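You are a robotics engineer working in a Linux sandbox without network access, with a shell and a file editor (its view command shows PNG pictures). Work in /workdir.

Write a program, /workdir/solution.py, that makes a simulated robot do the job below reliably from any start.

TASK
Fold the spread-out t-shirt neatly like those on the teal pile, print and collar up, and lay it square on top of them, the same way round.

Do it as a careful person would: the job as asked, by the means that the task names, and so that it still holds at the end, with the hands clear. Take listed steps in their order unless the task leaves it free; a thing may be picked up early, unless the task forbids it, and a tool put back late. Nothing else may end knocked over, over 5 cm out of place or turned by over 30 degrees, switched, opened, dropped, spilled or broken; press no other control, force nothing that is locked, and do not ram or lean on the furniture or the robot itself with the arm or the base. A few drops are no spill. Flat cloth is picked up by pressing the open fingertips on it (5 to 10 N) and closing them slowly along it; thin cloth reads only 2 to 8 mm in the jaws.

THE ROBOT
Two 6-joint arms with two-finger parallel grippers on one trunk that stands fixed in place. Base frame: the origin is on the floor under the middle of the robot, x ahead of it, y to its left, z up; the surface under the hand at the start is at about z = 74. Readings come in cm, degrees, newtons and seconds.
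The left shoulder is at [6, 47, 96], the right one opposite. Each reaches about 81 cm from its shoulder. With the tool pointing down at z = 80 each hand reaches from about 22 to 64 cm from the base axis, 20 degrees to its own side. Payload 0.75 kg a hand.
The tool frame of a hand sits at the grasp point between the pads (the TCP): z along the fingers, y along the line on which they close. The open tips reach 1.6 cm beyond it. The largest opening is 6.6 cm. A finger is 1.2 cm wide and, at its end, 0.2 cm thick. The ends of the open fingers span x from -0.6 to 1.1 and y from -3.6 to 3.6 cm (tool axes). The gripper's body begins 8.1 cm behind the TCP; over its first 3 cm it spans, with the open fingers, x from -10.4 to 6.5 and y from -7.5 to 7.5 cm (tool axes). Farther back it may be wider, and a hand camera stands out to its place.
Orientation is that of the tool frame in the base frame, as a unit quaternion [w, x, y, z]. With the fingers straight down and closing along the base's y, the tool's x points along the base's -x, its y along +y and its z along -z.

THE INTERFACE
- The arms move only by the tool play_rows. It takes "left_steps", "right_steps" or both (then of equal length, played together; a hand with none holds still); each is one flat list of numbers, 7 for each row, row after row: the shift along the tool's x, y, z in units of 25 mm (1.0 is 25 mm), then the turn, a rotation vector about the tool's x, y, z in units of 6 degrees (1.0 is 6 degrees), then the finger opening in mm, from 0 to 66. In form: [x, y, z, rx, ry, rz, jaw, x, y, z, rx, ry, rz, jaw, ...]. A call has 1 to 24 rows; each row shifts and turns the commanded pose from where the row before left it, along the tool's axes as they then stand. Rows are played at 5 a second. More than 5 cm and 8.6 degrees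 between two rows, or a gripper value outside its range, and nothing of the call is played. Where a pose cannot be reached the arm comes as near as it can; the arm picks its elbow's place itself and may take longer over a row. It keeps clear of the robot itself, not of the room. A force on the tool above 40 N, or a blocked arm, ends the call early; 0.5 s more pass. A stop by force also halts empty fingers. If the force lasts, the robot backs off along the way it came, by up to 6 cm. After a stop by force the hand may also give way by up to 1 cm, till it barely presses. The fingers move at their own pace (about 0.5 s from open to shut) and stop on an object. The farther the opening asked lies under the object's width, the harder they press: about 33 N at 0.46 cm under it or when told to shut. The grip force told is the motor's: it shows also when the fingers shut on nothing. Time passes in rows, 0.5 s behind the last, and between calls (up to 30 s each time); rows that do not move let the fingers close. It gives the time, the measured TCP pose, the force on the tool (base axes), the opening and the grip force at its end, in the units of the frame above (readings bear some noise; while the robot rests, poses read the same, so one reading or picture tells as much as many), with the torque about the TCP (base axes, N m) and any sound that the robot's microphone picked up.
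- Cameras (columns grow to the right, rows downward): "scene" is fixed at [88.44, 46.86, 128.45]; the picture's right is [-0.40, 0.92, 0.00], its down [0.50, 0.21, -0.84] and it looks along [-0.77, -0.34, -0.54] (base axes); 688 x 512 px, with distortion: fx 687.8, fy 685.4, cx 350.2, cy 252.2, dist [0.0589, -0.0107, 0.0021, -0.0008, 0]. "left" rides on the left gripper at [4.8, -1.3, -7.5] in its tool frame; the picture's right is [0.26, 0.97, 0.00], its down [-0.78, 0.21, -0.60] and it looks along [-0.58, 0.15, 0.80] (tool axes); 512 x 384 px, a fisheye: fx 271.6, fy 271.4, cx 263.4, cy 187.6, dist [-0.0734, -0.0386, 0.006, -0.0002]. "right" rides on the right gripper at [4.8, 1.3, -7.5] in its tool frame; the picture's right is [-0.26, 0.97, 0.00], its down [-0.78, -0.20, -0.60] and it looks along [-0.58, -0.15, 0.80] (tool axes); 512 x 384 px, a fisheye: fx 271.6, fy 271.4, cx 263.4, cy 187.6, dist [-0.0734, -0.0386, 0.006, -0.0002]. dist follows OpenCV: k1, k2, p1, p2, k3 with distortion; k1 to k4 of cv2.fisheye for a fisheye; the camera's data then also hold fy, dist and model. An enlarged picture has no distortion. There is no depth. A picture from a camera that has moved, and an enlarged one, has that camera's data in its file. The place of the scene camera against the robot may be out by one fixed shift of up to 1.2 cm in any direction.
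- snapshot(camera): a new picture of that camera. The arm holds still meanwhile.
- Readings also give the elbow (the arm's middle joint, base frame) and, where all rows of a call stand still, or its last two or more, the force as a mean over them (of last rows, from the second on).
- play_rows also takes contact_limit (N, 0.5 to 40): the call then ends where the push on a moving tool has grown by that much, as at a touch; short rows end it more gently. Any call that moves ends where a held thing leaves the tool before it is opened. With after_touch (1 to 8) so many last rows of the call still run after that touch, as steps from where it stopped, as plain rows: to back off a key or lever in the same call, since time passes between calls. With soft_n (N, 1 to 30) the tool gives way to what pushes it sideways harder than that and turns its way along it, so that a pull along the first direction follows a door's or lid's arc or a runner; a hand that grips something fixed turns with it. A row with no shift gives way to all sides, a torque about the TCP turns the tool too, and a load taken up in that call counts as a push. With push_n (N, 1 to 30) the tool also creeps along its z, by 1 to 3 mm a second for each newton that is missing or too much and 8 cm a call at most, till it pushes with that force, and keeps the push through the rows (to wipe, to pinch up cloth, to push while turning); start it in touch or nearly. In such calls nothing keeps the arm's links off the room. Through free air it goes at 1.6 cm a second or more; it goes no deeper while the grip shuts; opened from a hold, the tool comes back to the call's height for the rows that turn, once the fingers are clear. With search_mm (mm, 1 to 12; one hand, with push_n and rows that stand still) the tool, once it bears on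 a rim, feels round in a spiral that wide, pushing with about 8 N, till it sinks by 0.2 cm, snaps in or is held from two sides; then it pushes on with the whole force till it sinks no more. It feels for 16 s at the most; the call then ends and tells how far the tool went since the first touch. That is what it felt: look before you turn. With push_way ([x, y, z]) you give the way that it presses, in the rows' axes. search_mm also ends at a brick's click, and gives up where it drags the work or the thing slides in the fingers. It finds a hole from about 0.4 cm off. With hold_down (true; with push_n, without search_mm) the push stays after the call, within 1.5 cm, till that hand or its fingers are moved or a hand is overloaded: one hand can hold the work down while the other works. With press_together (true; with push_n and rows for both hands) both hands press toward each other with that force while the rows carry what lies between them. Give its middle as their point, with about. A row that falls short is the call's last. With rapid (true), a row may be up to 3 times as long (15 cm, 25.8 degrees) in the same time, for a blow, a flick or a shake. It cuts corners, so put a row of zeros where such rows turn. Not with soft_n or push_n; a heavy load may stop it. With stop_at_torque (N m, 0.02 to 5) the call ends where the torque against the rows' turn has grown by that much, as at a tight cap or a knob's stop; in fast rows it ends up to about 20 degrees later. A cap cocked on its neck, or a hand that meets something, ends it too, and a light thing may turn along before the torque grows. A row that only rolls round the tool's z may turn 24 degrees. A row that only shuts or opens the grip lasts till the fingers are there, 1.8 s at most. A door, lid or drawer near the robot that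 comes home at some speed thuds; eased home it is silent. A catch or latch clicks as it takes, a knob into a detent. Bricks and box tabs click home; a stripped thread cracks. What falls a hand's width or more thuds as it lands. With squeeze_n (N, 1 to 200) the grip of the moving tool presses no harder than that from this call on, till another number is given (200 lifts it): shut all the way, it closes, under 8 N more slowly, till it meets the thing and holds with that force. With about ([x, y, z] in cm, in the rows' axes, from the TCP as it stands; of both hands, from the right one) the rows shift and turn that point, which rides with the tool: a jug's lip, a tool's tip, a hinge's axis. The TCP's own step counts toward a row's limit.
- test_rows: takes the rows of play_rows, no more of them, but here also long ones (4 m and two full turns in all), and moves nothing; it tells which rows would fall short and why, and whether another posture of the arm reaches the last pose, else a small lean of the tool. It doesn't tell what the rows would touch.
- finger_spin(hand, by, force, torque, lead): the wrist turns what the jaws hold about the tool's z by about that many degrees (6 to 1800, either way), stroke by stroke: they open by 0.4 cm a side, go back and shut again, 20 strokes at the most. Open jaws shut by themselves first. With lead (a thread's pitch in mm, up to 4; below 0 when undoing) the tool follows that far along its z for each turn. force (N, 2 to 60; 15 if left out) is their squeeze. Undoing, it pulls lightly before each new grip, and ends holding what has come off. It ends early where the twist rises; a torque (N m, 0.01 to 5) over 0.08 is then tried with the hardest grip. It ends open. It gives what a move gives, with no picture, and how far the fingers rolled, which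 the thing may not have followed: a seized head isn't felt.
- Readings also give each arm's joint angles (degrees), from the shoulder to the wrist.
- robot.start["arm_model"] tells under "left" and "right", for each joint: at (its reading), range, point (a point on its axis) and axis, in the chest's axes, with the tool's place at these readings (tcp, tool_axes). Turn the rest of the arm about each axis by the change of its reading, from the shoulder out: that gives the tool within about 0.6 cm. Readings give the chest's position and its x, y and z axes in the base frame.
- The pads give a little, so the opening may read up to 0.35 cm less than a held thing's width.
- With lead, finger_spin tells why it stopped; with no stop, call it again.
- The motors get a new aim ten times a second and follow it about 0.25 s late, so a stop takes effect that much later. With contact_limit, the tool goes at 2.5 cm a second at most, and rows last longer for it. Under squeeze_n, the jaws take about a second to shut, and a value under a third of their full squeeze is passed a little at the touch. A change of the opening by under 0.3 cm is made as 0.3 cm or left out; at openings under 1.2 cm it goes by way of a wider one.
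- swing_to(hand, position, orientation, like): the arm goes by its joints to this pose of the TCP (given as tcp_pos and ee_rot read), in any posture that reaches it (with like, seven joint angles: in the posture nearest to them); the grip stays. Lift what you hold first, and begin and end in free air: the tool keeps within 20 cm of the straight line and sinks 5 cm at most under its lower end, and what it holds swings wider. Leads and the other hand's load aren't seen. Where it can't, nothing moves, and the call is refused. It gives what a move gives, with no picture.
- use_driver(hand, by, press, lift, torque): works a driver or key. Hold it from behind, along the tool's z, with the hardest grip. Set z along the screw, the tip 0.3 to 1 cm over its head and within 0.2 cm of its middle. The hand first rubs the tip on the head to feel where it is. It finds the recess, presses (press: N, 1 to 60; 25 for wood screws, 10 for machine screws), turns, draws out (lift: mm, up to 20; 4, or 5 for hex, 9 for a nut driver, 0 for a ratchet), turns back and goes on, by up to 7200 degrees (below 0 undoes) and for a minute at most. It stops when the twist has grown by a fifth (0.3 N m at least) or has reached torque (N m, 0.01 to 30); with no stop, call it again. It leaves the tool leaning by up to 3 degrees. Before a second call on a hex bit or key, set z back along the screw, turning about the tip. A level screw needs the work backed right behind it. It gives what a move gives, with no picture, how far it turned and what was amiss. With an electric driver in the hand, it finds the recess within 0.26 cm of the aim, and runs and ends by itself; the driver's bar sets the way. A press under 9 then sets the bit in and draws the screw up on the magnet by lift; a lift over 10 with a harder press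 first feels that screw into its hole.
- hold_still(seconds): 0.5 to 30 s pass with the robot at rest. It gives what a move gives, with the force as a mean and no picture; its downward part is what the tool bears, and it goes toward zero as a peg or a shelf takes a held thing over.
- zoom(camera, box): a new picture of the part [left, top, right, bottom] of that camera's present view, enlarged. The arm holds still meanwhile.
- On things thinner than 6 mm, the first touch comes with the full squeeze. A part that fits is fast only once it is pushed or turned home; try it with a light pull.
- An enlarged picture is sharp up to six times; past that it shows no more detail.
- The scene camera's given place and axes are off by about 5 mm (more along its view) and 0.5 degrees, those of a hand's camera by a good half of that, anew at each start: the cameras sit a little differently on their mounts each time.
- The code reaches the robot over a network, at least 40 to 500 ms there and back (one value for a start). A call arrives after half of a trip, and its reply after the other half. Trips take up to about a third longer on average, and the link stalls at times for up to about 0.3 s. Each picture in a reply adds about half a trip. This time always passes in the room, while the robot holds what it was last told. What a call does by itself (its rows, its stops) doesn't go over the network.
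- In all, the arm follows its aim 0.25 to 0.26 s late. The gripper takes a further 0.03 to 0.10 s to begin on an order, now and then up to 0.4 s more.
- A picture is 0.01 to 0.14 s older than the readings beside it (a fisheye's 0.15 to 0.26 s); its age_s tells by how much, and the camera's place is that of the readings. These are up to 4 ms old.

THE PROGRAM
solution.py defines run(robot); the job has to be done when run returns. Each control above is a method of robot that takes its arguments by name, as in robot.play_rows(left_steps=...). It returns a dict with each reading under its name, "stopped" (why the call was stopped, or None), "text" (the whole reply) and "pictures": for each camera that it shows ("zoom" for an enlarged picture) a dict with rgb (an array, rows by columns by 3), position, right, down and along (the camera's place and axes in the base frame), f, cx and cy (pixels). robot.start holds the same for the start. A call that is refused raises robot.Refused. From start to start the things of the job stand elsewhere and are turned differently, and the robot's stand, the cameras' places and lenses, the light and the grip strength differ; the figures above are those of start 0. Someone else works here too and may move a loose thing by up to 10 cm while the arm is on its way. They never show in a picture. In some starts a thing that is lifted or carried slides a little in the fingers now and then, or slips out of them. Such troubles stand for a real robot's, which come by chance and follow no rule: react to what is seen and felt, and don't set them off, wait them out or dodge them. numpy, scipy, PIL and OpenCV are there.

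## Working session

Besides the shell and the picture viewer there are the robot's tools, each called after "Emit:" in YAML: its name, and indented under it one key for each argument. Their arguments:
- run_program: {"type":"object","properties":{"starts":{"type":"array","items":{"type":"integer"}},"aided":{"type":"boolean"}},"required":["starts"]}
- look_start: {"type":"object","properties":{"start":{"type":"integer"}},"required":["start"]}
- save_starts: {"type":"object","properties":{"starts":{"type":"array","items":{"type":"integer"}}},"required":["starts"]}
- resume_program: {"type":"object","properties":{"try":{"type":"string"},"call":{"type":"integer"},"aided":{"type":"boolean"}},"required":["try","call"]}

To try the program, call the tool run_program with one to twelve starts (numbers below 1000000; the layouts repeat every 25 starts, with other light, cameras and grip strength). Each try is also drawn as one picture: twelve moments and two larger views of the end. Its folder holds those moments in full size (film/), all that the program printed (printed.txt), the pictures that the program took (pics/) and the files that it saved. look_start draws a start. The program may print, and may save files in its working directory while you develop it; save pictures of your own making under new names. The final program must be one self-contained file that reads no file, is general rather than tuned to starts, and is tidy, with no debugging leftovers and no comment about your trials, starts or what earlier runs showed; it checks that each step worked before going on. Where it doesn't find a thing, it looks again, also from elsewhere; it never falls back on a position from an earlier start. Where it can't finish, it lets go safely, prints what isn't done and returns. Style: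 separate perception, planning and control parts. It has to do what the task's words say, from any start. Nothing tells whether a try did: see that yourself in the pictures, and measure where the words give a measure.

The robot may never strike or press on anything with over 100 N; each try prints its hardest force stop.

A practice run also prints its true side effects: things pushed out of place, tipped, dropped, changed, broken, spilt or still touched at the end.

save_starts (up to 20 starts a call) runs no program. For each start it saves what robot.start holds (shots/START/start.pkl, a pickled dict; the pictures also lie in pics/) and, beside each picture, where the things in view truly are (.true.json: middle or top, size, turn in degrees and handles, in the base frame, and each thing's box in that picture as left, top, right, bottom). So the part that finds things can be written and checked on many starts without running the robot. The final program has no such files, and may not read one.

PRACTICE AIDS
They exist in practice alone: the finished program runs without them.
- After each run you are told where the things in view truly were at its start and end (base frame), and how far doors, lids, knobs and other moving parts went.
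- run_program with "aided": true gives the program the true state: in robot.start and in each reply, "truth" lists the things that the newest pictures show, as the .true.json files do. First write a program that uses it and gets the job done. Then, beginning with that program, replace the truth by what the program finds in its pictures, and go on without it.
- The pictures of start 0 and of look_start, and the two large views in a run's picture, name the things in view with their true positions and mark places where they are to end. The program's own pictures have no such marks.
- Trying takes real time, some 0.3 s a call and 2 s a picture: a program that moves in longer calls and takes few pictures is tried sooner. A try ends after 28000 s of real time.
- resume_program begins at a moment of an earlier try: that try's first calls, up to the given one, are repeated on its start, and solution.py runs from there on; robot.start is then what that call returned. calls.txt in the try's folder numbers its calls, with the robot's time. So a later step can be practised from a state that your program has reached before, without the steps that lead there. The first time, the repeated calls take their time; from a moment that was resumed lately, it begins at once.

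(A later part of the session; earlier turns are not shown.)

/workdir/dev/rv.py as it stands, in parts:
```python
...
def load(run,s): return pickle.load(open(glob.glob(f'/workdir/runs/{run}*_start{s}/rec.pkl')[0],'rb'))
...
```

View /workdir/pics/s.png

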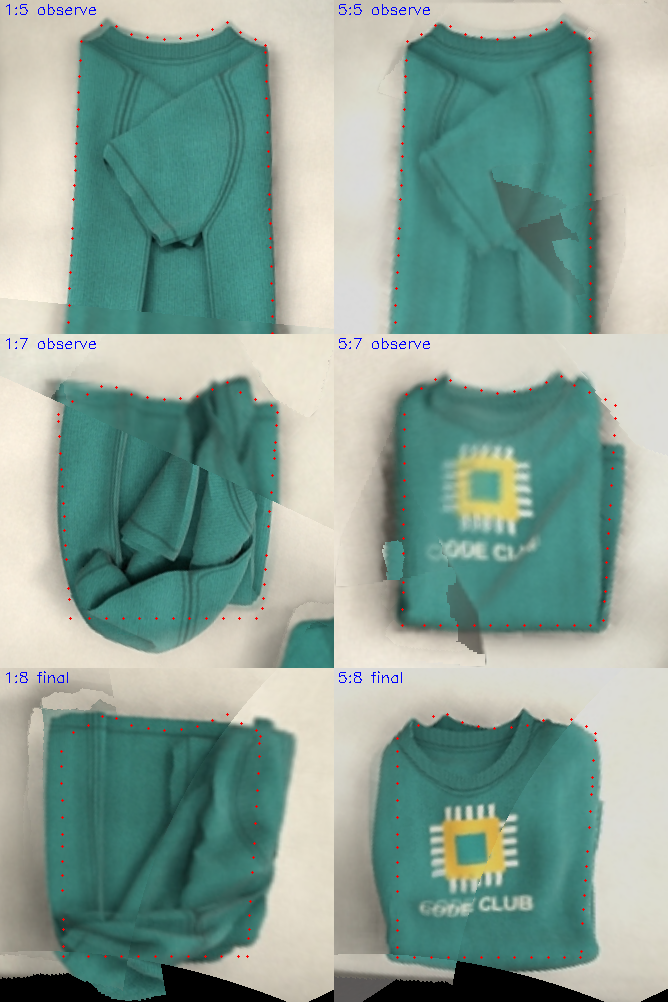

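```bash
cd /workdir; for s in 0 1 2 3 4 5; do echo "== $s"; grep -A2 -E "\] (press<pinch<grasp|pinch<grasp<fold_across|fold_across)" runs/016_start$s/log.txt | grep -v '^--' | awk '/fold_across/{f=1} {a[NR]=$0; if(f&&!n){n=NR}} END{for(i=n-3;i<=n+8;i++) print a[i]}' | cut -c1-130; done; grep -E "hem spine" runs/018_start*/log.txt; grep -B1 -A4 "hem spine" runs/018_start0/log.txt | cut -c1-150;  grep -A8 "hem spine" runs/018_start8/log.txt | cut -c1-150; cat runs/018_start0/calls.txt | awk 'NR%6==0' | cut -c1-100 | head -40
```

```text
== 0
[100 t=143.7 real=1461] press<pinch<grasp rows=14 
    l p=[27.3  7.1 75.1] dp=[-0.7 -0.8  0.6] tilt=13 F=[-3.  2.  8.] op=0.14 g=0.4 q=[56, 34, 0, 102, 18, 37, 115]
    r p=[27.9 -6.4 75. ] dp=[ 0.5 -0.3  0.6] tilt=9 F=[-0. -2.  7.] op=0.21 g=31.4 q=[58, 35, 0, 99, 10, 39, 114]
[101 t=146.0 real=1525] fold_across<run rows=7 
    l p=[27.9  8.3 95.6] dp=[ 0.4  0.5 -1.8] tilt=13 F=[ 1. -2. -1.] op=0.0 g=25.8 q=[55, 15, 0, 87, 13, 73, 123]
    r p=[28.1 -6.8 95.5] dp=[ 0.2 -0.2 -2. ] tilt=7 F=[ 0.  0. -3.] op=0.21 g=30.9 q=[58, 19, 0, 82, 7, 75, 121]
[105 t=150.4 real=1590] fold_across<run rows=14 
    l p=[55.5  8.7 77.2] dp=[-0.2  0.3 -1.2] tilt=17 F=[-6.  4.  0.] op=0.0 g=25.7 q=[32, 66, 0, 33, 15, 73, 99]
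    r p=[55.6 -5.8 77.5] dp=[-0.4  0.2 -0.9] tilt=15 F=[-6. -4.  2.] op=0.21 g=31.9 q=[37, 68, 0, 29, 9, 70, 98]
[106 t=152.5 real=1606] fold_across<run rows=6 
    l p=[60.4  8.6 75.9] dp=[-0.2  0.4 -2.3] tilt=24 F=[ 2. -1.  0.] op=2.48 g=0.1 q=[30, 68, 0, 33, 17, 60, 94]
    r p=[60.5 -5.8 76.2] dp=[-0.6  0.2 -2. ] tilt=26 F=[6. 4. 1.] op=2.52 g=0.2 q=[34, 68, 0, 35, 13, 53, 90]
== 1
[100 t=142.2 real=1572] press<pinch<grasp rows=14 
    l p=[28.2  6.9 74.7] dp=[-0.5 -0.7  0. ] tilt=12 F=[-2.  4. 10.] op=0.14 g=1.0 q=[56, 35, 0, 100, 15, 38, 115]
    r p=[28.3 -6.3 74.7] dp=[ 0.4 -0.1  0.2] tilt=15 F=[-3. -4.  8.] op=0.35 g=21.4 q=[57, 35, 0, 99, 16, 35, 117]
[101 t=144.5 real=1592] fold_across<run rows=8 
    l p=[28.7  7.9 95.5] dp=[ 0.3  0.4 -2. ] tilt=10 F=[-0. -1. -2.] op=0.1 g=0.0 q=[55, 17, 0, 85, 9, 74, 124]
    r p=[28.6 -7.2 95.4] dp=[ 0.3 -0.4 -2. ] tilt=14 F=[ 1.  0. -3.] op=0.34 g=21.4 q=[56, 17, 0, 83, 12, 71, 123]
[105 t=148.7 real=1627] fold_across<run rows=13 
    l p=[55.4  8.  77.3] dp=[-0.2  0.5 -1.2] tilt=14 F=[-7.  4.  1.] op=0.1 g=0.0 q=[34, 67, 0, 30, 11, 74, 101]
    r p=[55.3 -6.9 78. ] dp=[-0.2 -0.1 -0.4] tilt=20 F=[-9. -6.  2.] op=0.33 g=21.1 q=[34, 65, 0, 32, 15, 68, 101]
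[106 t=150.7 real=1650] fold_across<run rows=6 
    l p=[60.6  7.4 77.4] dp=[ 0.   0.5 -1. ] tilt=24 F=[-3.  1.  1.] op=2.5 g=0.1 q=[31, 67, 0, 33, 14, 58, 95]
    r p=[60.6 -6.7 78. ] dp=[0.2 0.1 0.3] tilt=30 F=[-6. -3.  2.] op=2.53 g=0.2 q=[32, 66, 0, 34, 18, 53, 94]
== 2
[100 t=126.2 real=1463] press<pinch<grasp rows=14 
    l p=[28.1  7.8 74.9] dp=[-0.4 -0.7  0.3] tilt=10 F=[-3.  2.  7.] op=0.18 g=32.8 q=[56, 34, 0, 102, 13, 37, 114]
    r p=[28.8 -5.5 74.7] dp=[ 0.5 -0.1  0.1] tilt=11 F=[-2. -3.  9.] op=0.42 g=32.9 q=[58, 37, 0, 96, 13, 40, 117]
[101 t=128.5 real=1532] fold_across<run rows=8 
    l p=[28.6  8.7 95.8] dp=[ 0.3  0.4 -1.7] tilt=8 F=[-1. -0. -3.] op=0.18 g=32.8 q=[55, 15, 0, 87, 8, 74, 122]
    r p=[29.  -6.3 95.6] dp=[ 0.2 -0.3 -1.9] tilt=10 F=[ 1.  1. -2.] op=0.39 g=33.2 q=[57, 19, 0, 80, 9, 75, 123]
[105 t=132.1 real=1588] fold_across<run rows=13 
    l p=[55.5  9.6 77.9] dp=[-0.1  0.3 -0.6] tilt=11 F=[-3.  1.  1.] op=0.18 g=32.5 q=[33, 66, 0, 31, 10, 76, 100]
    r p=[55.7 -5.2 77.7] dp=[-0.4 -0.1 -0.8] tilt=18 F=[-5. -4.  2.] op=0.39 g=33.2 q=[37, 66, 0, 33, 12, 67, 100]
[106 t=134.1 real=1607] fold_across<run rows=6 
    l p=[60.3  9.4 76.8] dp=[-0.1  0.4 -1.1] tilt=20 F=[-6.  3.  1.] op=2.5 g=0.1 q=[31, 68, 0, 32, 12, 63, 94]
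    r p=[60.8 -5.  76.2] dp=[-0.4 -0.2 -1.8] tilt=30 F=[ 4.  2. -1.] op=2.5 g=0.1 q=[34, 67, 0, 36, 16, 49, 92]
== 3
    l p=[28.4  8.  75.3] dp=[0.  0.3 0.3] tilt=13 F=[-3.  5. 14.] op=3.96 g=0.0 q=[54, 34, 0, 102, 18, 40, 117]
[104 t=141.6 real=1622] press<pinch<grasp rows=14 
    l p=[29.   7.8 75.3] dp=[-0.2  0.4  0.9] tilt=13 F=[-4.  4.  8.] op=0.44 g=33.1 q=[53, 34, 0, 100, 18, 41, 117]
[105 t=143.8 real=1646] fold_across<run rows=8 
    l p=[28.5  8.3 95.6] dp=[ 0.3  0.4 -1.8] tilt=12 F=[ 0. -0. -2.] op=0.44 g=32.9 q=[54, 16, 0, 87, 12, 74, 126]
    r p=[28.2 -6.5 95.5] dp=[ 0.1 -0.1 -2. ] tilt=11 F=[-1.  1. -2.] op=0.3 g=5.0 q=[57, 18, 0, 82, 10, 73, 126]
[109 t=147.6 real=1678] fold_across<run rows=13 
    l p=[55.2  8.  78.1] dp=[ 0.   0.2 -0.3] tilt=16 F=[0. 0. 3.] op=0.41 g=32.8 q=[33, 67, 0, 30, 14, 75, 104]
    r p=[55.1 -6.3 78.2] dp=[-0.   0.3 -0.3] tilt=16 F=[2. 2. 2.] op=0.3 g=4.4 q=[36, 67, 0, 29, 12, 72, 104]
[110 t=149.6 real=1696] fold_across<run rows=6 
    l p=[59.9  7.9 76.5] dp=[-0.1  0.3 -1.1] tilt=24 F=[ 4. -2.  1.] op=2.52 g=0.1 q=[30, 67, 0, 36, 17, 59, 97]
    r p=[59.1 -6.6 76. ] dp=[-0.7  0.3 -1.8] tilt=25 F=[-2. -1.  1.] op=2.48 g=0.1 q=[33, 66, 0, 38, 15, 54, 96]
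== 4
    l p=[29.4  9.6 74.9] dp=[ 0.5  0.4 -0.2] tilt=12 F=[-0. -0.  3.] op=4.0 g=0.0 q=[52, 33, 0, 103, 16, 38, 107]
[103 t=133.5 real=1638] press<pinch<grasp rows=14 
    l p=[29.6  9.1 74.7] dp=[ 0.4  0.3 -0.1] tilt=12 F=[-3.  3.  8.] op=0.54 g=4.7 q=[52, 34, 0, 101, 16, 39, 108]
[104 t=135.7 real=1664] fold_across<run rows=8 
    l p=[28.8 10.  96. ] dp=[ 0.1  0.5 -1.5] tilt=12 F=[ 1. -1. -2.] op=0.29 g=33.3 q=[53, 13, 0, 89, 11, 73, 116]
    r p=[28.6 -5.1 95.3] dp=[ 0.4 -0.3 -2.2] tilt=10 F=[ 0.  1. -2.] op=0.58 g=3.2 q=[58, 21, 0, 79, 9, 74, 127]
[108 t=139.8 real=1695] fold_across<run rows=13 
    l p=[55.7  8.3 77.9] dp=[-0.4 -0.2 -0.6] tilt=16 F=[-6.  4.  1.] op=0.29 g=33.1 q=[33, 65, 0, 33, 13, 72, 95]
    r p=[55.4 -5.9 77.7] dp=[-0.2 -0.  -0.8] tilt=17 F=[3. 2. 3.] op=0.36 g=32.9 q=[36, 66, 0, 32, 12, 68, 103]
[109 t=141.7 real=1711] fold_across<run rows=6 
    l p=[60.6  8.9 75.1] dp=[-0.6  0.4 -2.8] tilt=25 F=[ 7. -4. -3.] op=2.48 g=0.0 q=[30, 67, 0, 36, 16, 56, 87]
    r p=[60.  -6.8 75.8] dp=[-0.4 -0.8 -2.2] tilt=26 F=[ 6.  4. -2.] op=2.48 g=0.0 q=[33, 67, 0, 37, 15, 53, 96]
== 5
[100 t=148.6 real=1548] press<pinch<grasp rows=14 
    l p=[28.3  8.2 75.3] dp=[-0.6 -0.6  0.9] tilt=13 F=[-2. -0.  7.] op=0.47 g=3.5 q=[53, 33, 0, 102, 19, 40, 112]
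    r p=[28.1 -5.3 74.4] dp=[ 0.4 -0.1 -0.2] tilt=12 F=[-2. -4.  8.] op=0.18 g=30.0 q=[58, 36, 0, 97, 14, 40, 115]
[101 t=150.9 real=1582] fold_across<run rows=8 
    l p=[28.7  9.1 95.5] dp=[ 0.1  0.5 -1.9] tilt=13 F=[ 0. -1. -0.] op=0.29 g=30.2 q=[52, 15, 0, 88, 13, 74, 121]
    r p=[28.4 -6.4 95.5] dp=[ 0.2 -0.5 -2. ] tilt=11 F=[-0.  1. -2.] op=0.18 g=29.2 q=[57, 18, 0, 81, 11, 76, 121]
[105 t=155.5 real=1618] fold_across<run rows=13 
    l p=[56.1  8.7 77.5] dp=[-0.1  0.6 -0.8] tilt=17 F=[-3.  2.  1.] op=0.29 g=30.3 q=[31, 65, 0, 34, 15, 72, 99]
    r p=[55.7 -6.1 77.6] dp=[-0.2  0.3 -0.9] tilt=17 F=[-8. -5.  2.] op=0.18 g=29.7 q=[35, 68, 0, 26, 13, 74, 98]
[106 t=157.6 real=1634] fold_across<run rows=6 
    l p=[61.2  8.2 77. ] dp=[ 0.   0.8 -1. ] tilt=25 F=[-7.  4.  1.] op=2.5 g=0.0 q=[29, 67, 0, 34, 17, 58, 93]
    r p=[60.2 -6.9 75.1] dp=[-0.7 -0.1 -3. ] tilt=26 F=[ 8.  6. -2.] op=2.5 g=0.5 q=[32, 67, 0, 36, 16, 55, 90]
runs/018_start0/log.txt:   hem spine [40.3 -0. ] -3.2 hem x 56.8 TRUE [[55.7, 1.2], [55.4, -3.9]]
runs/018_start1/log.txt:   hem spine [41.2  1.1] -4.5 hem x 57.9 TRUE [[57.9, 3.2], [58.1, -4.4]]
runs/018_start4/log.txt:   hem spine [41.5 -0.8] 0.1 hem x 58.0 TRUE [[58.4, 3.4], [56.8, -3.3]]
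runs/018_start7/log.txt:   hem spine [40.4  2.8] 0.9 hem x 56.9 TRUE [[56.0, 5.2], [55.8, 0.7]]
runs/018_start8/log.txt:   hem spine [40.6  2.1] -3.9 hem x 57.0 TRUE [[56.2, 3.0], [56.4, -2.4]]
    r p=[28.  -6.9 95.6] dp=[-0.  -0.2 -1.8] tilt=6 F=[ 1.  0. -2.] op=0.45 g=7.5 q=[60, 16, 0, 86, 2, 71, 108]
   hem spine [40.3 -0. ] -3.2 hem x 56.8 TRUE [[55.7, 1.2], [55.4, -3.9]]
[108 t=154.2 real=881] carry<fold_across<run rows=16 
    l p=[58.4  6.6 77.7] dp=[-0.4  0.1 -0.8] tilt=32 F=[-4.  4.  1.] op=0.28 g=7.9 q=[33, 55, 0, 59, 19, 35, 67]
    r p=[57.5 -8.3 77.8] dp=[-0.5  0.1 -0.7] tilt=23 F=[-4. -2.  2.] op=0.42 g=6.7 q=[35, 55, 0, 57, 9, 45, 77]
[109 t=156.3 real=898] fold_across<run rows=6 
   hem spine [40.6  2.1] -3.9 hem x 57.0 TRUE [[56.2, 3.0], [56.4, -2.4]]
[108 t=183.2 real=976] carry<fold_across<run rows=16 
    l p=[58.6  8.3 77.6] dp=[-0.4  0.2 -0.9] tilt=32 F=[-5.  1.  3.] op=0.2 g=25.7 q=[33, 54, 0, 61, 18, 35, 66]
    r p=[57.5 -6.3 77.4] dp=[-0.6  0.  -1.1] tilt=28 F=[-4. -3.  2.] op=0.36 g=7.9 q=[35, 55, 0, 58, 13, 39, 78]
[109 t=185.6 real=1005] fold_across<run rows=6 
    l p=[63.4  7.9 77.5] dp=[-0.2  0.3 -0.9] tilt=32 F=[-7.  4.  0.] op=2.52 g=0.0 q=[30, 66, 0, 38, 15, 46, 68]
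    r p=[62.4 -6.6 77.5] dp=[-0.3  0.1 -1.1] tilt=29 F=[-7. -4.  1.] op=2.47 g=0.1 q=[32, 67, 0, 34, 13, 51, 78]
[110 t=190.7 real=1023] travel<look_from<observe rows=21 
    l p=[ 45.3  32.9 104.7] dp=[ 0.3 -0.1 -1.3] tilt=2 F=[ 5. -1.  1.] op=6.6 g=0.0 q=[19, 13, 0, 73, 2, 93, -60]
6 8.3 s snapshot
12 13.1 s snapshot
18 21.9 s play_rows
24 34.7 s play_rows
30 40.9 s snapshot
36 50.4 s play_rows
42 61.7 s play_rows
48 67.4 s snapshot
54 77.4 s snapshot
60 82.2 s snapshot
66 90.1 s play_rows
72 106.3 s play_rows
78 111.0 s snapshot
84 117.2 s snapshot
90 130.9 s snapshot
96 139.3 s play_rows
102 146.3 s play_rows
108 154.2 s play_rows
114 165.5 s play_rows
120 171.9 s snapshot
126 183.7 s play_rows
132 197.7 s play_rows
138 202.4 s snapshot
```

```bash
cd /workdir; for s in 7 8 0; do echo "== $s"; grep -A3 -E "\] (carry<)?lay_on_pile" runs/018_start$s/log.txt | cut -c1-200; grep -A6 -E "\] lay_on_pile<run rows=6" runs/018_start$s/log.txt | tail -4 | cut -c1-200; done; ls runs/018_start7/pics | tail -12; cat runs/018_start7/printed.txt
```

```text
== 7
[127 t=160.5 real=1058] carry<lay_on_pile<run rows=23 
    l p=[ 46.3 -20.5 103.4] dp=[-0.7 -0.4 -2. ] tilt=75 F=[-6.  4.  0.] op=0.67 g=26.3 q=[59, 56, 0, 30, 11, 18, 115]
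    r p=[ 47.6 -34.  104.4] dp=[ 0.2  0.6 -1.2] tilt=10 F=[5. 4. 2.] op=0.64 g=22.9 q=[12, 16, 0, 69, 10, 95, 80]
[131 t=166.2 real=1123] lay_on_pile<run rows=24 
    l p=[ 23.5 -21.2  82.4] dp=[-0.2  0.1 -0.6] tilt=35 F=[ 1. -4.  1.] op=0.67 g=26.6 q=[76, 62, 0, 35, 0, 47, 143]
    r p=[ 24.4 -35.6  83.2] dp=[0.1 0.1 0. ] tilt=10 F=[0. 5. 2.] op=0.64 g=22.6 q=[22, -10, 0, 148, 15, 41, 78]
[132 t=167.1 real=1143] lay_on_pile<run rows=1 
    l p=[ 22.2 -21.2  80. ] dp=[-0.4  0.2 -0.8] tilt=32 F=[-1.  4.  2.] op=0.67 g=26.4 q=[77, 66, 0, 32, 0, 49, 144]
    r p=[ 23.4 -35.6  80.9] dp=[0.1 0.2 0. ] tilt=10 F=[-0.  4.  2.] op=0.64 g=22.5 q=[24, -7, 0, 151, 17, 34, 76]
[133 t=168.5 real=1164] lay_on_pile<run rows=6 stopped in row 5 (left hand): the arm was blocked (arm near the robot's body); the commanded pose is now the measured one
    l p=[ 22.7 -21.   79.4] dp=[ 0.3  0.5 -1.5] tilt=33 F=[-2.  8.  0.] op=4.48 g=0.0 q=[77, 66, 0, 33, 0, 47, 144]
    r p=[ 23.  -36.1  80.3] dp=[ 0.4 -0.2 -0.1] tilt=10 F=[ 1.  0. -1.] op=4.54 g=0.0 q=[23, -6, 0, 153, 18, 32, 75]
    >> stopped in row 5 (left hand): the arm was blocked (arm near the robot's body); the commanded pose is now the measured one
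    >> stopped in row 5 (left hand): the arm was blocked (arm near the robot's body); the commanded pose is now the measured one
[134 t=173.9 real=1184] travel<look_from<lay_on_pile rows=24 
    l p=[ 44.8  33.2 104.6] dp=[-0.2  0.1 -1.3] tilt=3 F=[ 3. -1.  1.] op=6.56 g=0.1 q=[20, 11, 0, 75, -2, 92, -62]
    r p=[ 39.9 -22.1 105.8] dp=[-0.1 -0.1 -0.2] tilt=1 F=[-4. -2. -2.] op=6.53 g=0.1 q=[36, 13, 0, 69, 0, 98, -43]
== 8
[126 t=217.5 real=1200] carry<lay_on_pile<run rows=23 
    l p=[ 45.2 -20.  102.7] dp=[-0.4 -0.2 -1.2] tilt=69 F=[ 0. -3.  1.] op=0.68 g=20.6 q=[57, 54, 0, 33, 17, 23, 116]
    r p=[ 46.4 -33.7 102.8] dp=[ 0.1  0.4 -1.1] tilt=11 F=[4. 3. 2.] op=0.71 g=16.9 q=[12, 13, 0, 76, 10, 90, 79]
[130 t=224.8 real=1269] lay_on_pile<run rows=23 
    l p=[ 23.3 -20.7  80.6] dp=[ 0.3  0.  -0. ] tilt=30 F=[ 0. -5.  5.] op=0.66 g=21.2 q=[74, 65, 0, 33, 5, 51, 145]
    r p=[ 24.1 -35.1  80.8] dp=[0.4 0.  0.1] tilt=11 F=[0. 4. 1.] op=0.71 g=17.2 q=[23, -6, 0, 151, 18, 33, 75]
[131 t=226.6 real=1288] lay_on_pile<run rows=6 stopped in row 5 (left hand): the arm was blocked (hand on the robot's body); the commanded pose is now the measured one
    l p=[ 22.9 -20.7  79.8] dp=[ 0.8  0.1 -0.4] tilt=30 F=[ 3. -7.  4.] op=4.44 g=0.2 q=[75, 65, 0, 34, 4, 50, 145]
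    r p=[ 23.3 -35.4  80. ] dp=[ 0.6 -0.2 -0.1] tilt=10 F=[-0.  0. -1.] op=4.51 g=0.0 q=[23, -5, 0, 152, 19, 31, 75]
    >> stopped in row 5 (left hand): the arm was blocked (hand on the robot's body); the commanded pose is now the measured one
    >> stopped in row 5 (left hand): the arm was blocked (hand on the robot's body); the commanded pose is now the measured one
[132 t=232.3 real=1305] travel<look_from<lay_on_pile rows=24 
    l p=[ 45.   33.1 104.7] dp=[-0.   0.1 -1.3] tilt=4 F=[ 1.  0. -1.] op=6.58 g=0.0 q=[18, 13, 0, 73, 3, 94, -61]
    r p=[ 40.  -22.2 105.7] dp=[-0.  -0.2 -0.3] tilt=2 F=[-4. -2. -2.] op=6.41 g=0.0 q=[35, 13, 0, 70, 1, 97, -44]
== 0
[126 t=183.7 real=1078] carry<lay_on_pile<run rows=23 
    l p=[ 51.3 -15.3 102.5] dp=[-0.1 -0.2 -1.7] tilt=65 F=[-4.  4. -1.] op=0.8 g=5.6 q=[50, 54, 0, 31, 19, 30, 110]
    r p=[ 52.4 -29.2 102.5] dp=[ 0.5  0.2 -1.7] tilt=7 F=[7. 3. 1.] op=0.63 g=27.3 q=[18, 30, 0, 51, 7, 98, 84]
[130 t=190.1 real=1172] lay_on_pile<run rows=24 
    l p=[ 28.5 -15.8  80.1] dp=[ 0.4  0.  -0.2] tilt=21 F=[-1.  1.  5.] op=0.8 g=4.9 q=[68, 64, 0, 34, 7, 62, 137]
    r p=[ 29.  -30.2  80.4] dp=[0.5 0.  0. ] tilt=8 F=[0. 2. 2.] op=0.63 g=27.6 q=[30, 5, 0, 137, 13, 34, 82]
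[131 t=192.0 real=1193] lay_on_pile<run rows=6 
    l p=[ 27.5 -15.9  79.6] dp=[ 0.5  0.1 -0.3] tilt=20 F=[ 2. -6.  9.] op=4.48 g=0.5 q=[69, 64, 0, 34, 7, 63, 138]
    r p=[ 27.7 -30.7  79.4] dp=[ 0.3 -0.4 -0.4] tilt=8 F=[ 3.  1. -0.] op=4.55 g=0.3 q=[31, 5, 0, 140, 14, 32, 82]
[132 t=197.7 real=1211] travel<look_from<lay_on_pile rows=24 
[132 t=197.7 real=1211] travel<look_from<lay_on_pile rows=24 
    l p=[ 45.1  32.9 104.4] dp=[ 0.1 -0.1 -1.5] tilt=5 F=[ 2.  0. -1.] op=6.61 g=0.0 q=[18, 14, 0, 72, 4, 96, -62]
    r p=[ 40.4 -22.4 105.4] dp=[ 0.4 -0.4 -0.6] tilt=3 F=[-4. -2. -2.] op=6.33 g=0.0 q=[37, 14, 0, 69, -2, 97, -46]
[136 t=201.9 real=1219] travel<look_from<lay_on_pile rows=13 
149_left.json
149_left.png
150_right.json
150_right.png
151_scene.json
151_scene.png
153_left.json
153_left.png
154_right.json
154_right.png
155_scene.json
155_scene.png
The shirt is folded and lies on the pile.
```

View /workdir/runs/018_start7/film.png

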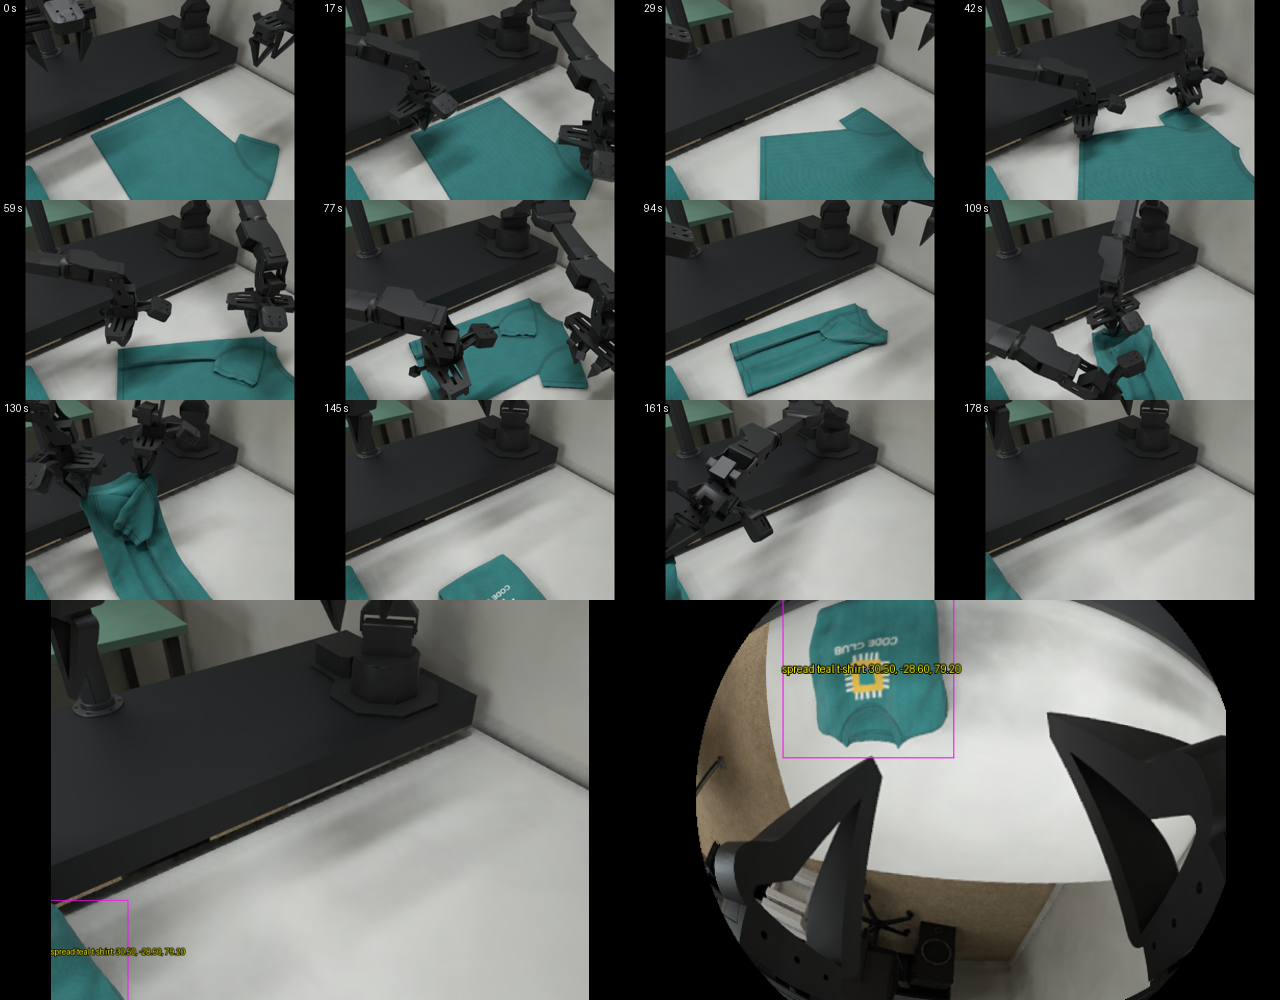

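```bash
cd /workdir; cat dev/sv.py; python3 - <<'EOF'
import pickle,cv2,numpy as np
rows=[]
for s in (0,4,8):
    st,rec=pickle.load(open(f'/workdir/runs/018_start{s}/rec.pkl','rb'))
    n=[x[1] for x in rec['states'] if x[0]=='final'][0]; l=[x[1] for x in rec['states'] if x[0]=='lifted'][0]
    ims=[cv2.resize(cv2.imdecode(rec['shots'][i][2]['rgb'],1)[...,::-1],(440,330)) for i in (l-1,n-9,n-8,n-7)]
    rows.append(np.hstack(ims))
cv2.imwrite('/workdir/pics/s.png',np.vstack(rows))
EOF
```

```text
"""sv.py run starts shot-indices width cols"""
import sys; sys.path.insert(0,'/workdir/dev')
from rv import *
w=int(sys.argv[4]); cols=int(sys.argv[5]); ims=[]
for s in sys.argv[2].split(','):
    st,rec=load(sys.argv[1],s)
    for i in sys.argv[3].split(','):
        x=rec['shots'][int(i)]; im=cv2.resize(cv2.imdecode(x[2]['rgb'],1)[:,:,::-1],(w,w*3//4),interpolation=cv2.INTER_AREA); cv2.putText(im,f'{s}:{i} {x[1]}',(4,16),0,.5,(0,255,255),2); ims.append(im)
while len(ims)%cols: ims.append(ims[0]*0)
cv2.imwrite('/workdir/pics/s.png',np.vstack([np.hstack(ims[i:i+cols]) for i in range(0,len(ims),cols)]))
```

View /workdir/pics/s.png

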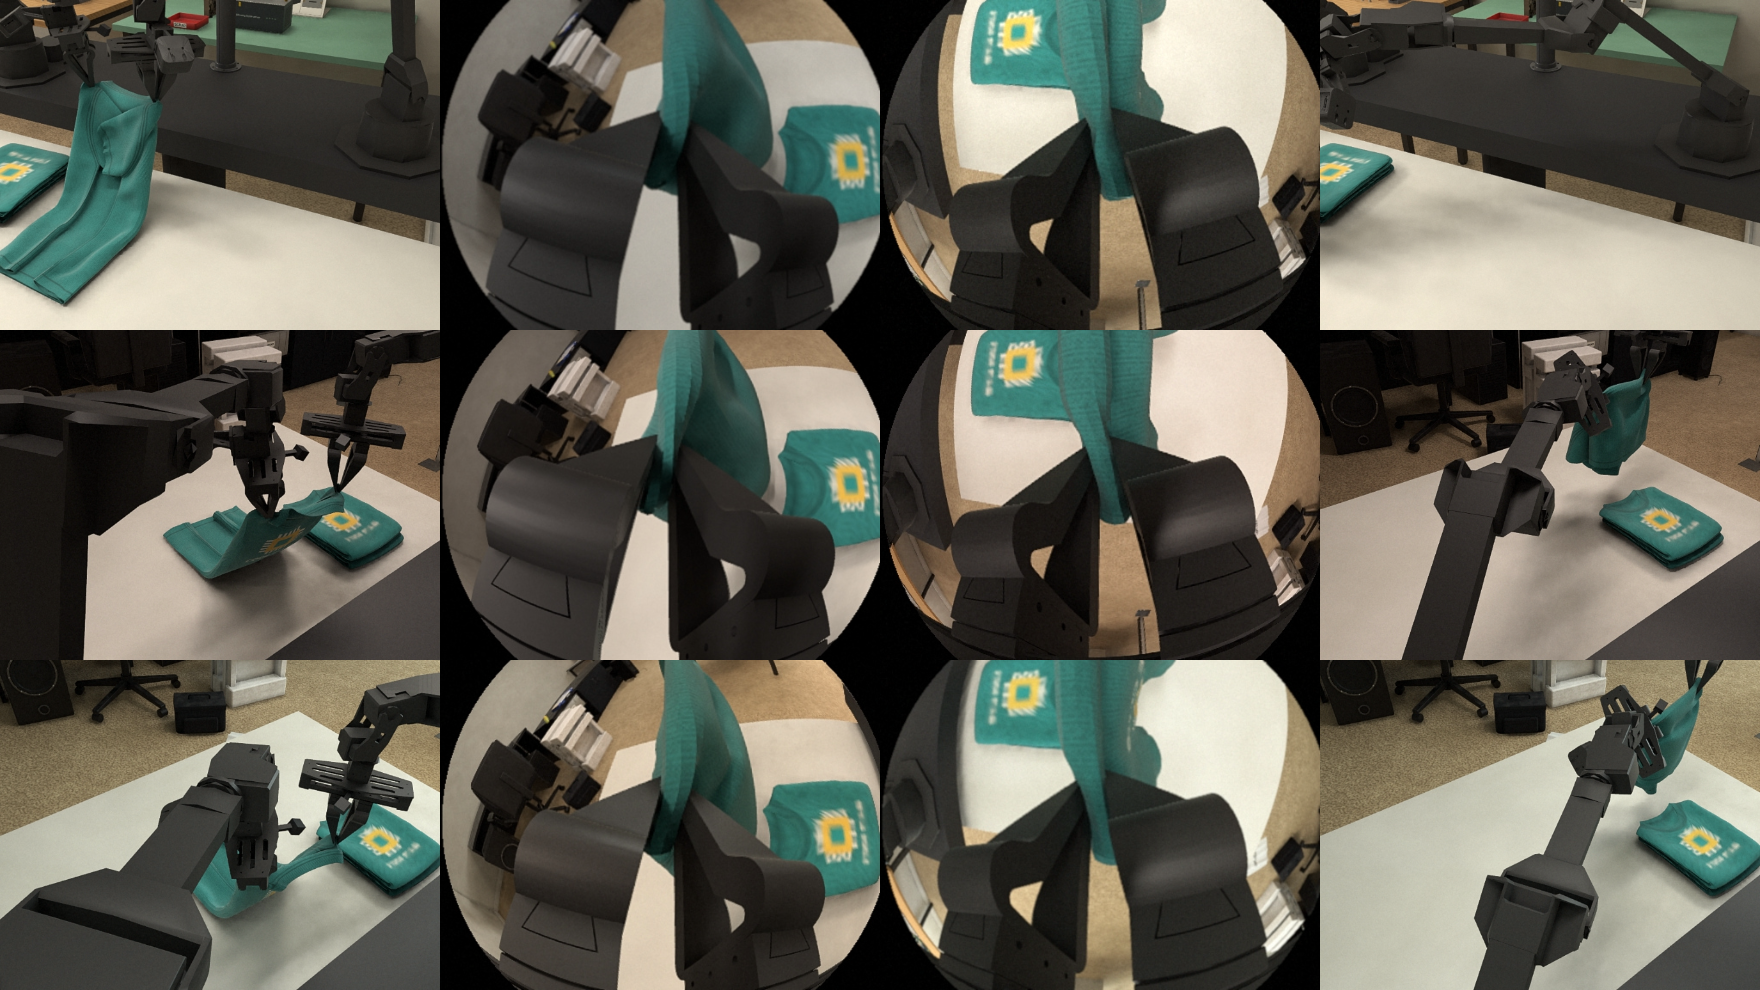

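```bash
cd /workdir; python3 dev/rv.py 018 4,6,1 2,3,4 0.16 5 28
```

```text
(no output)
```

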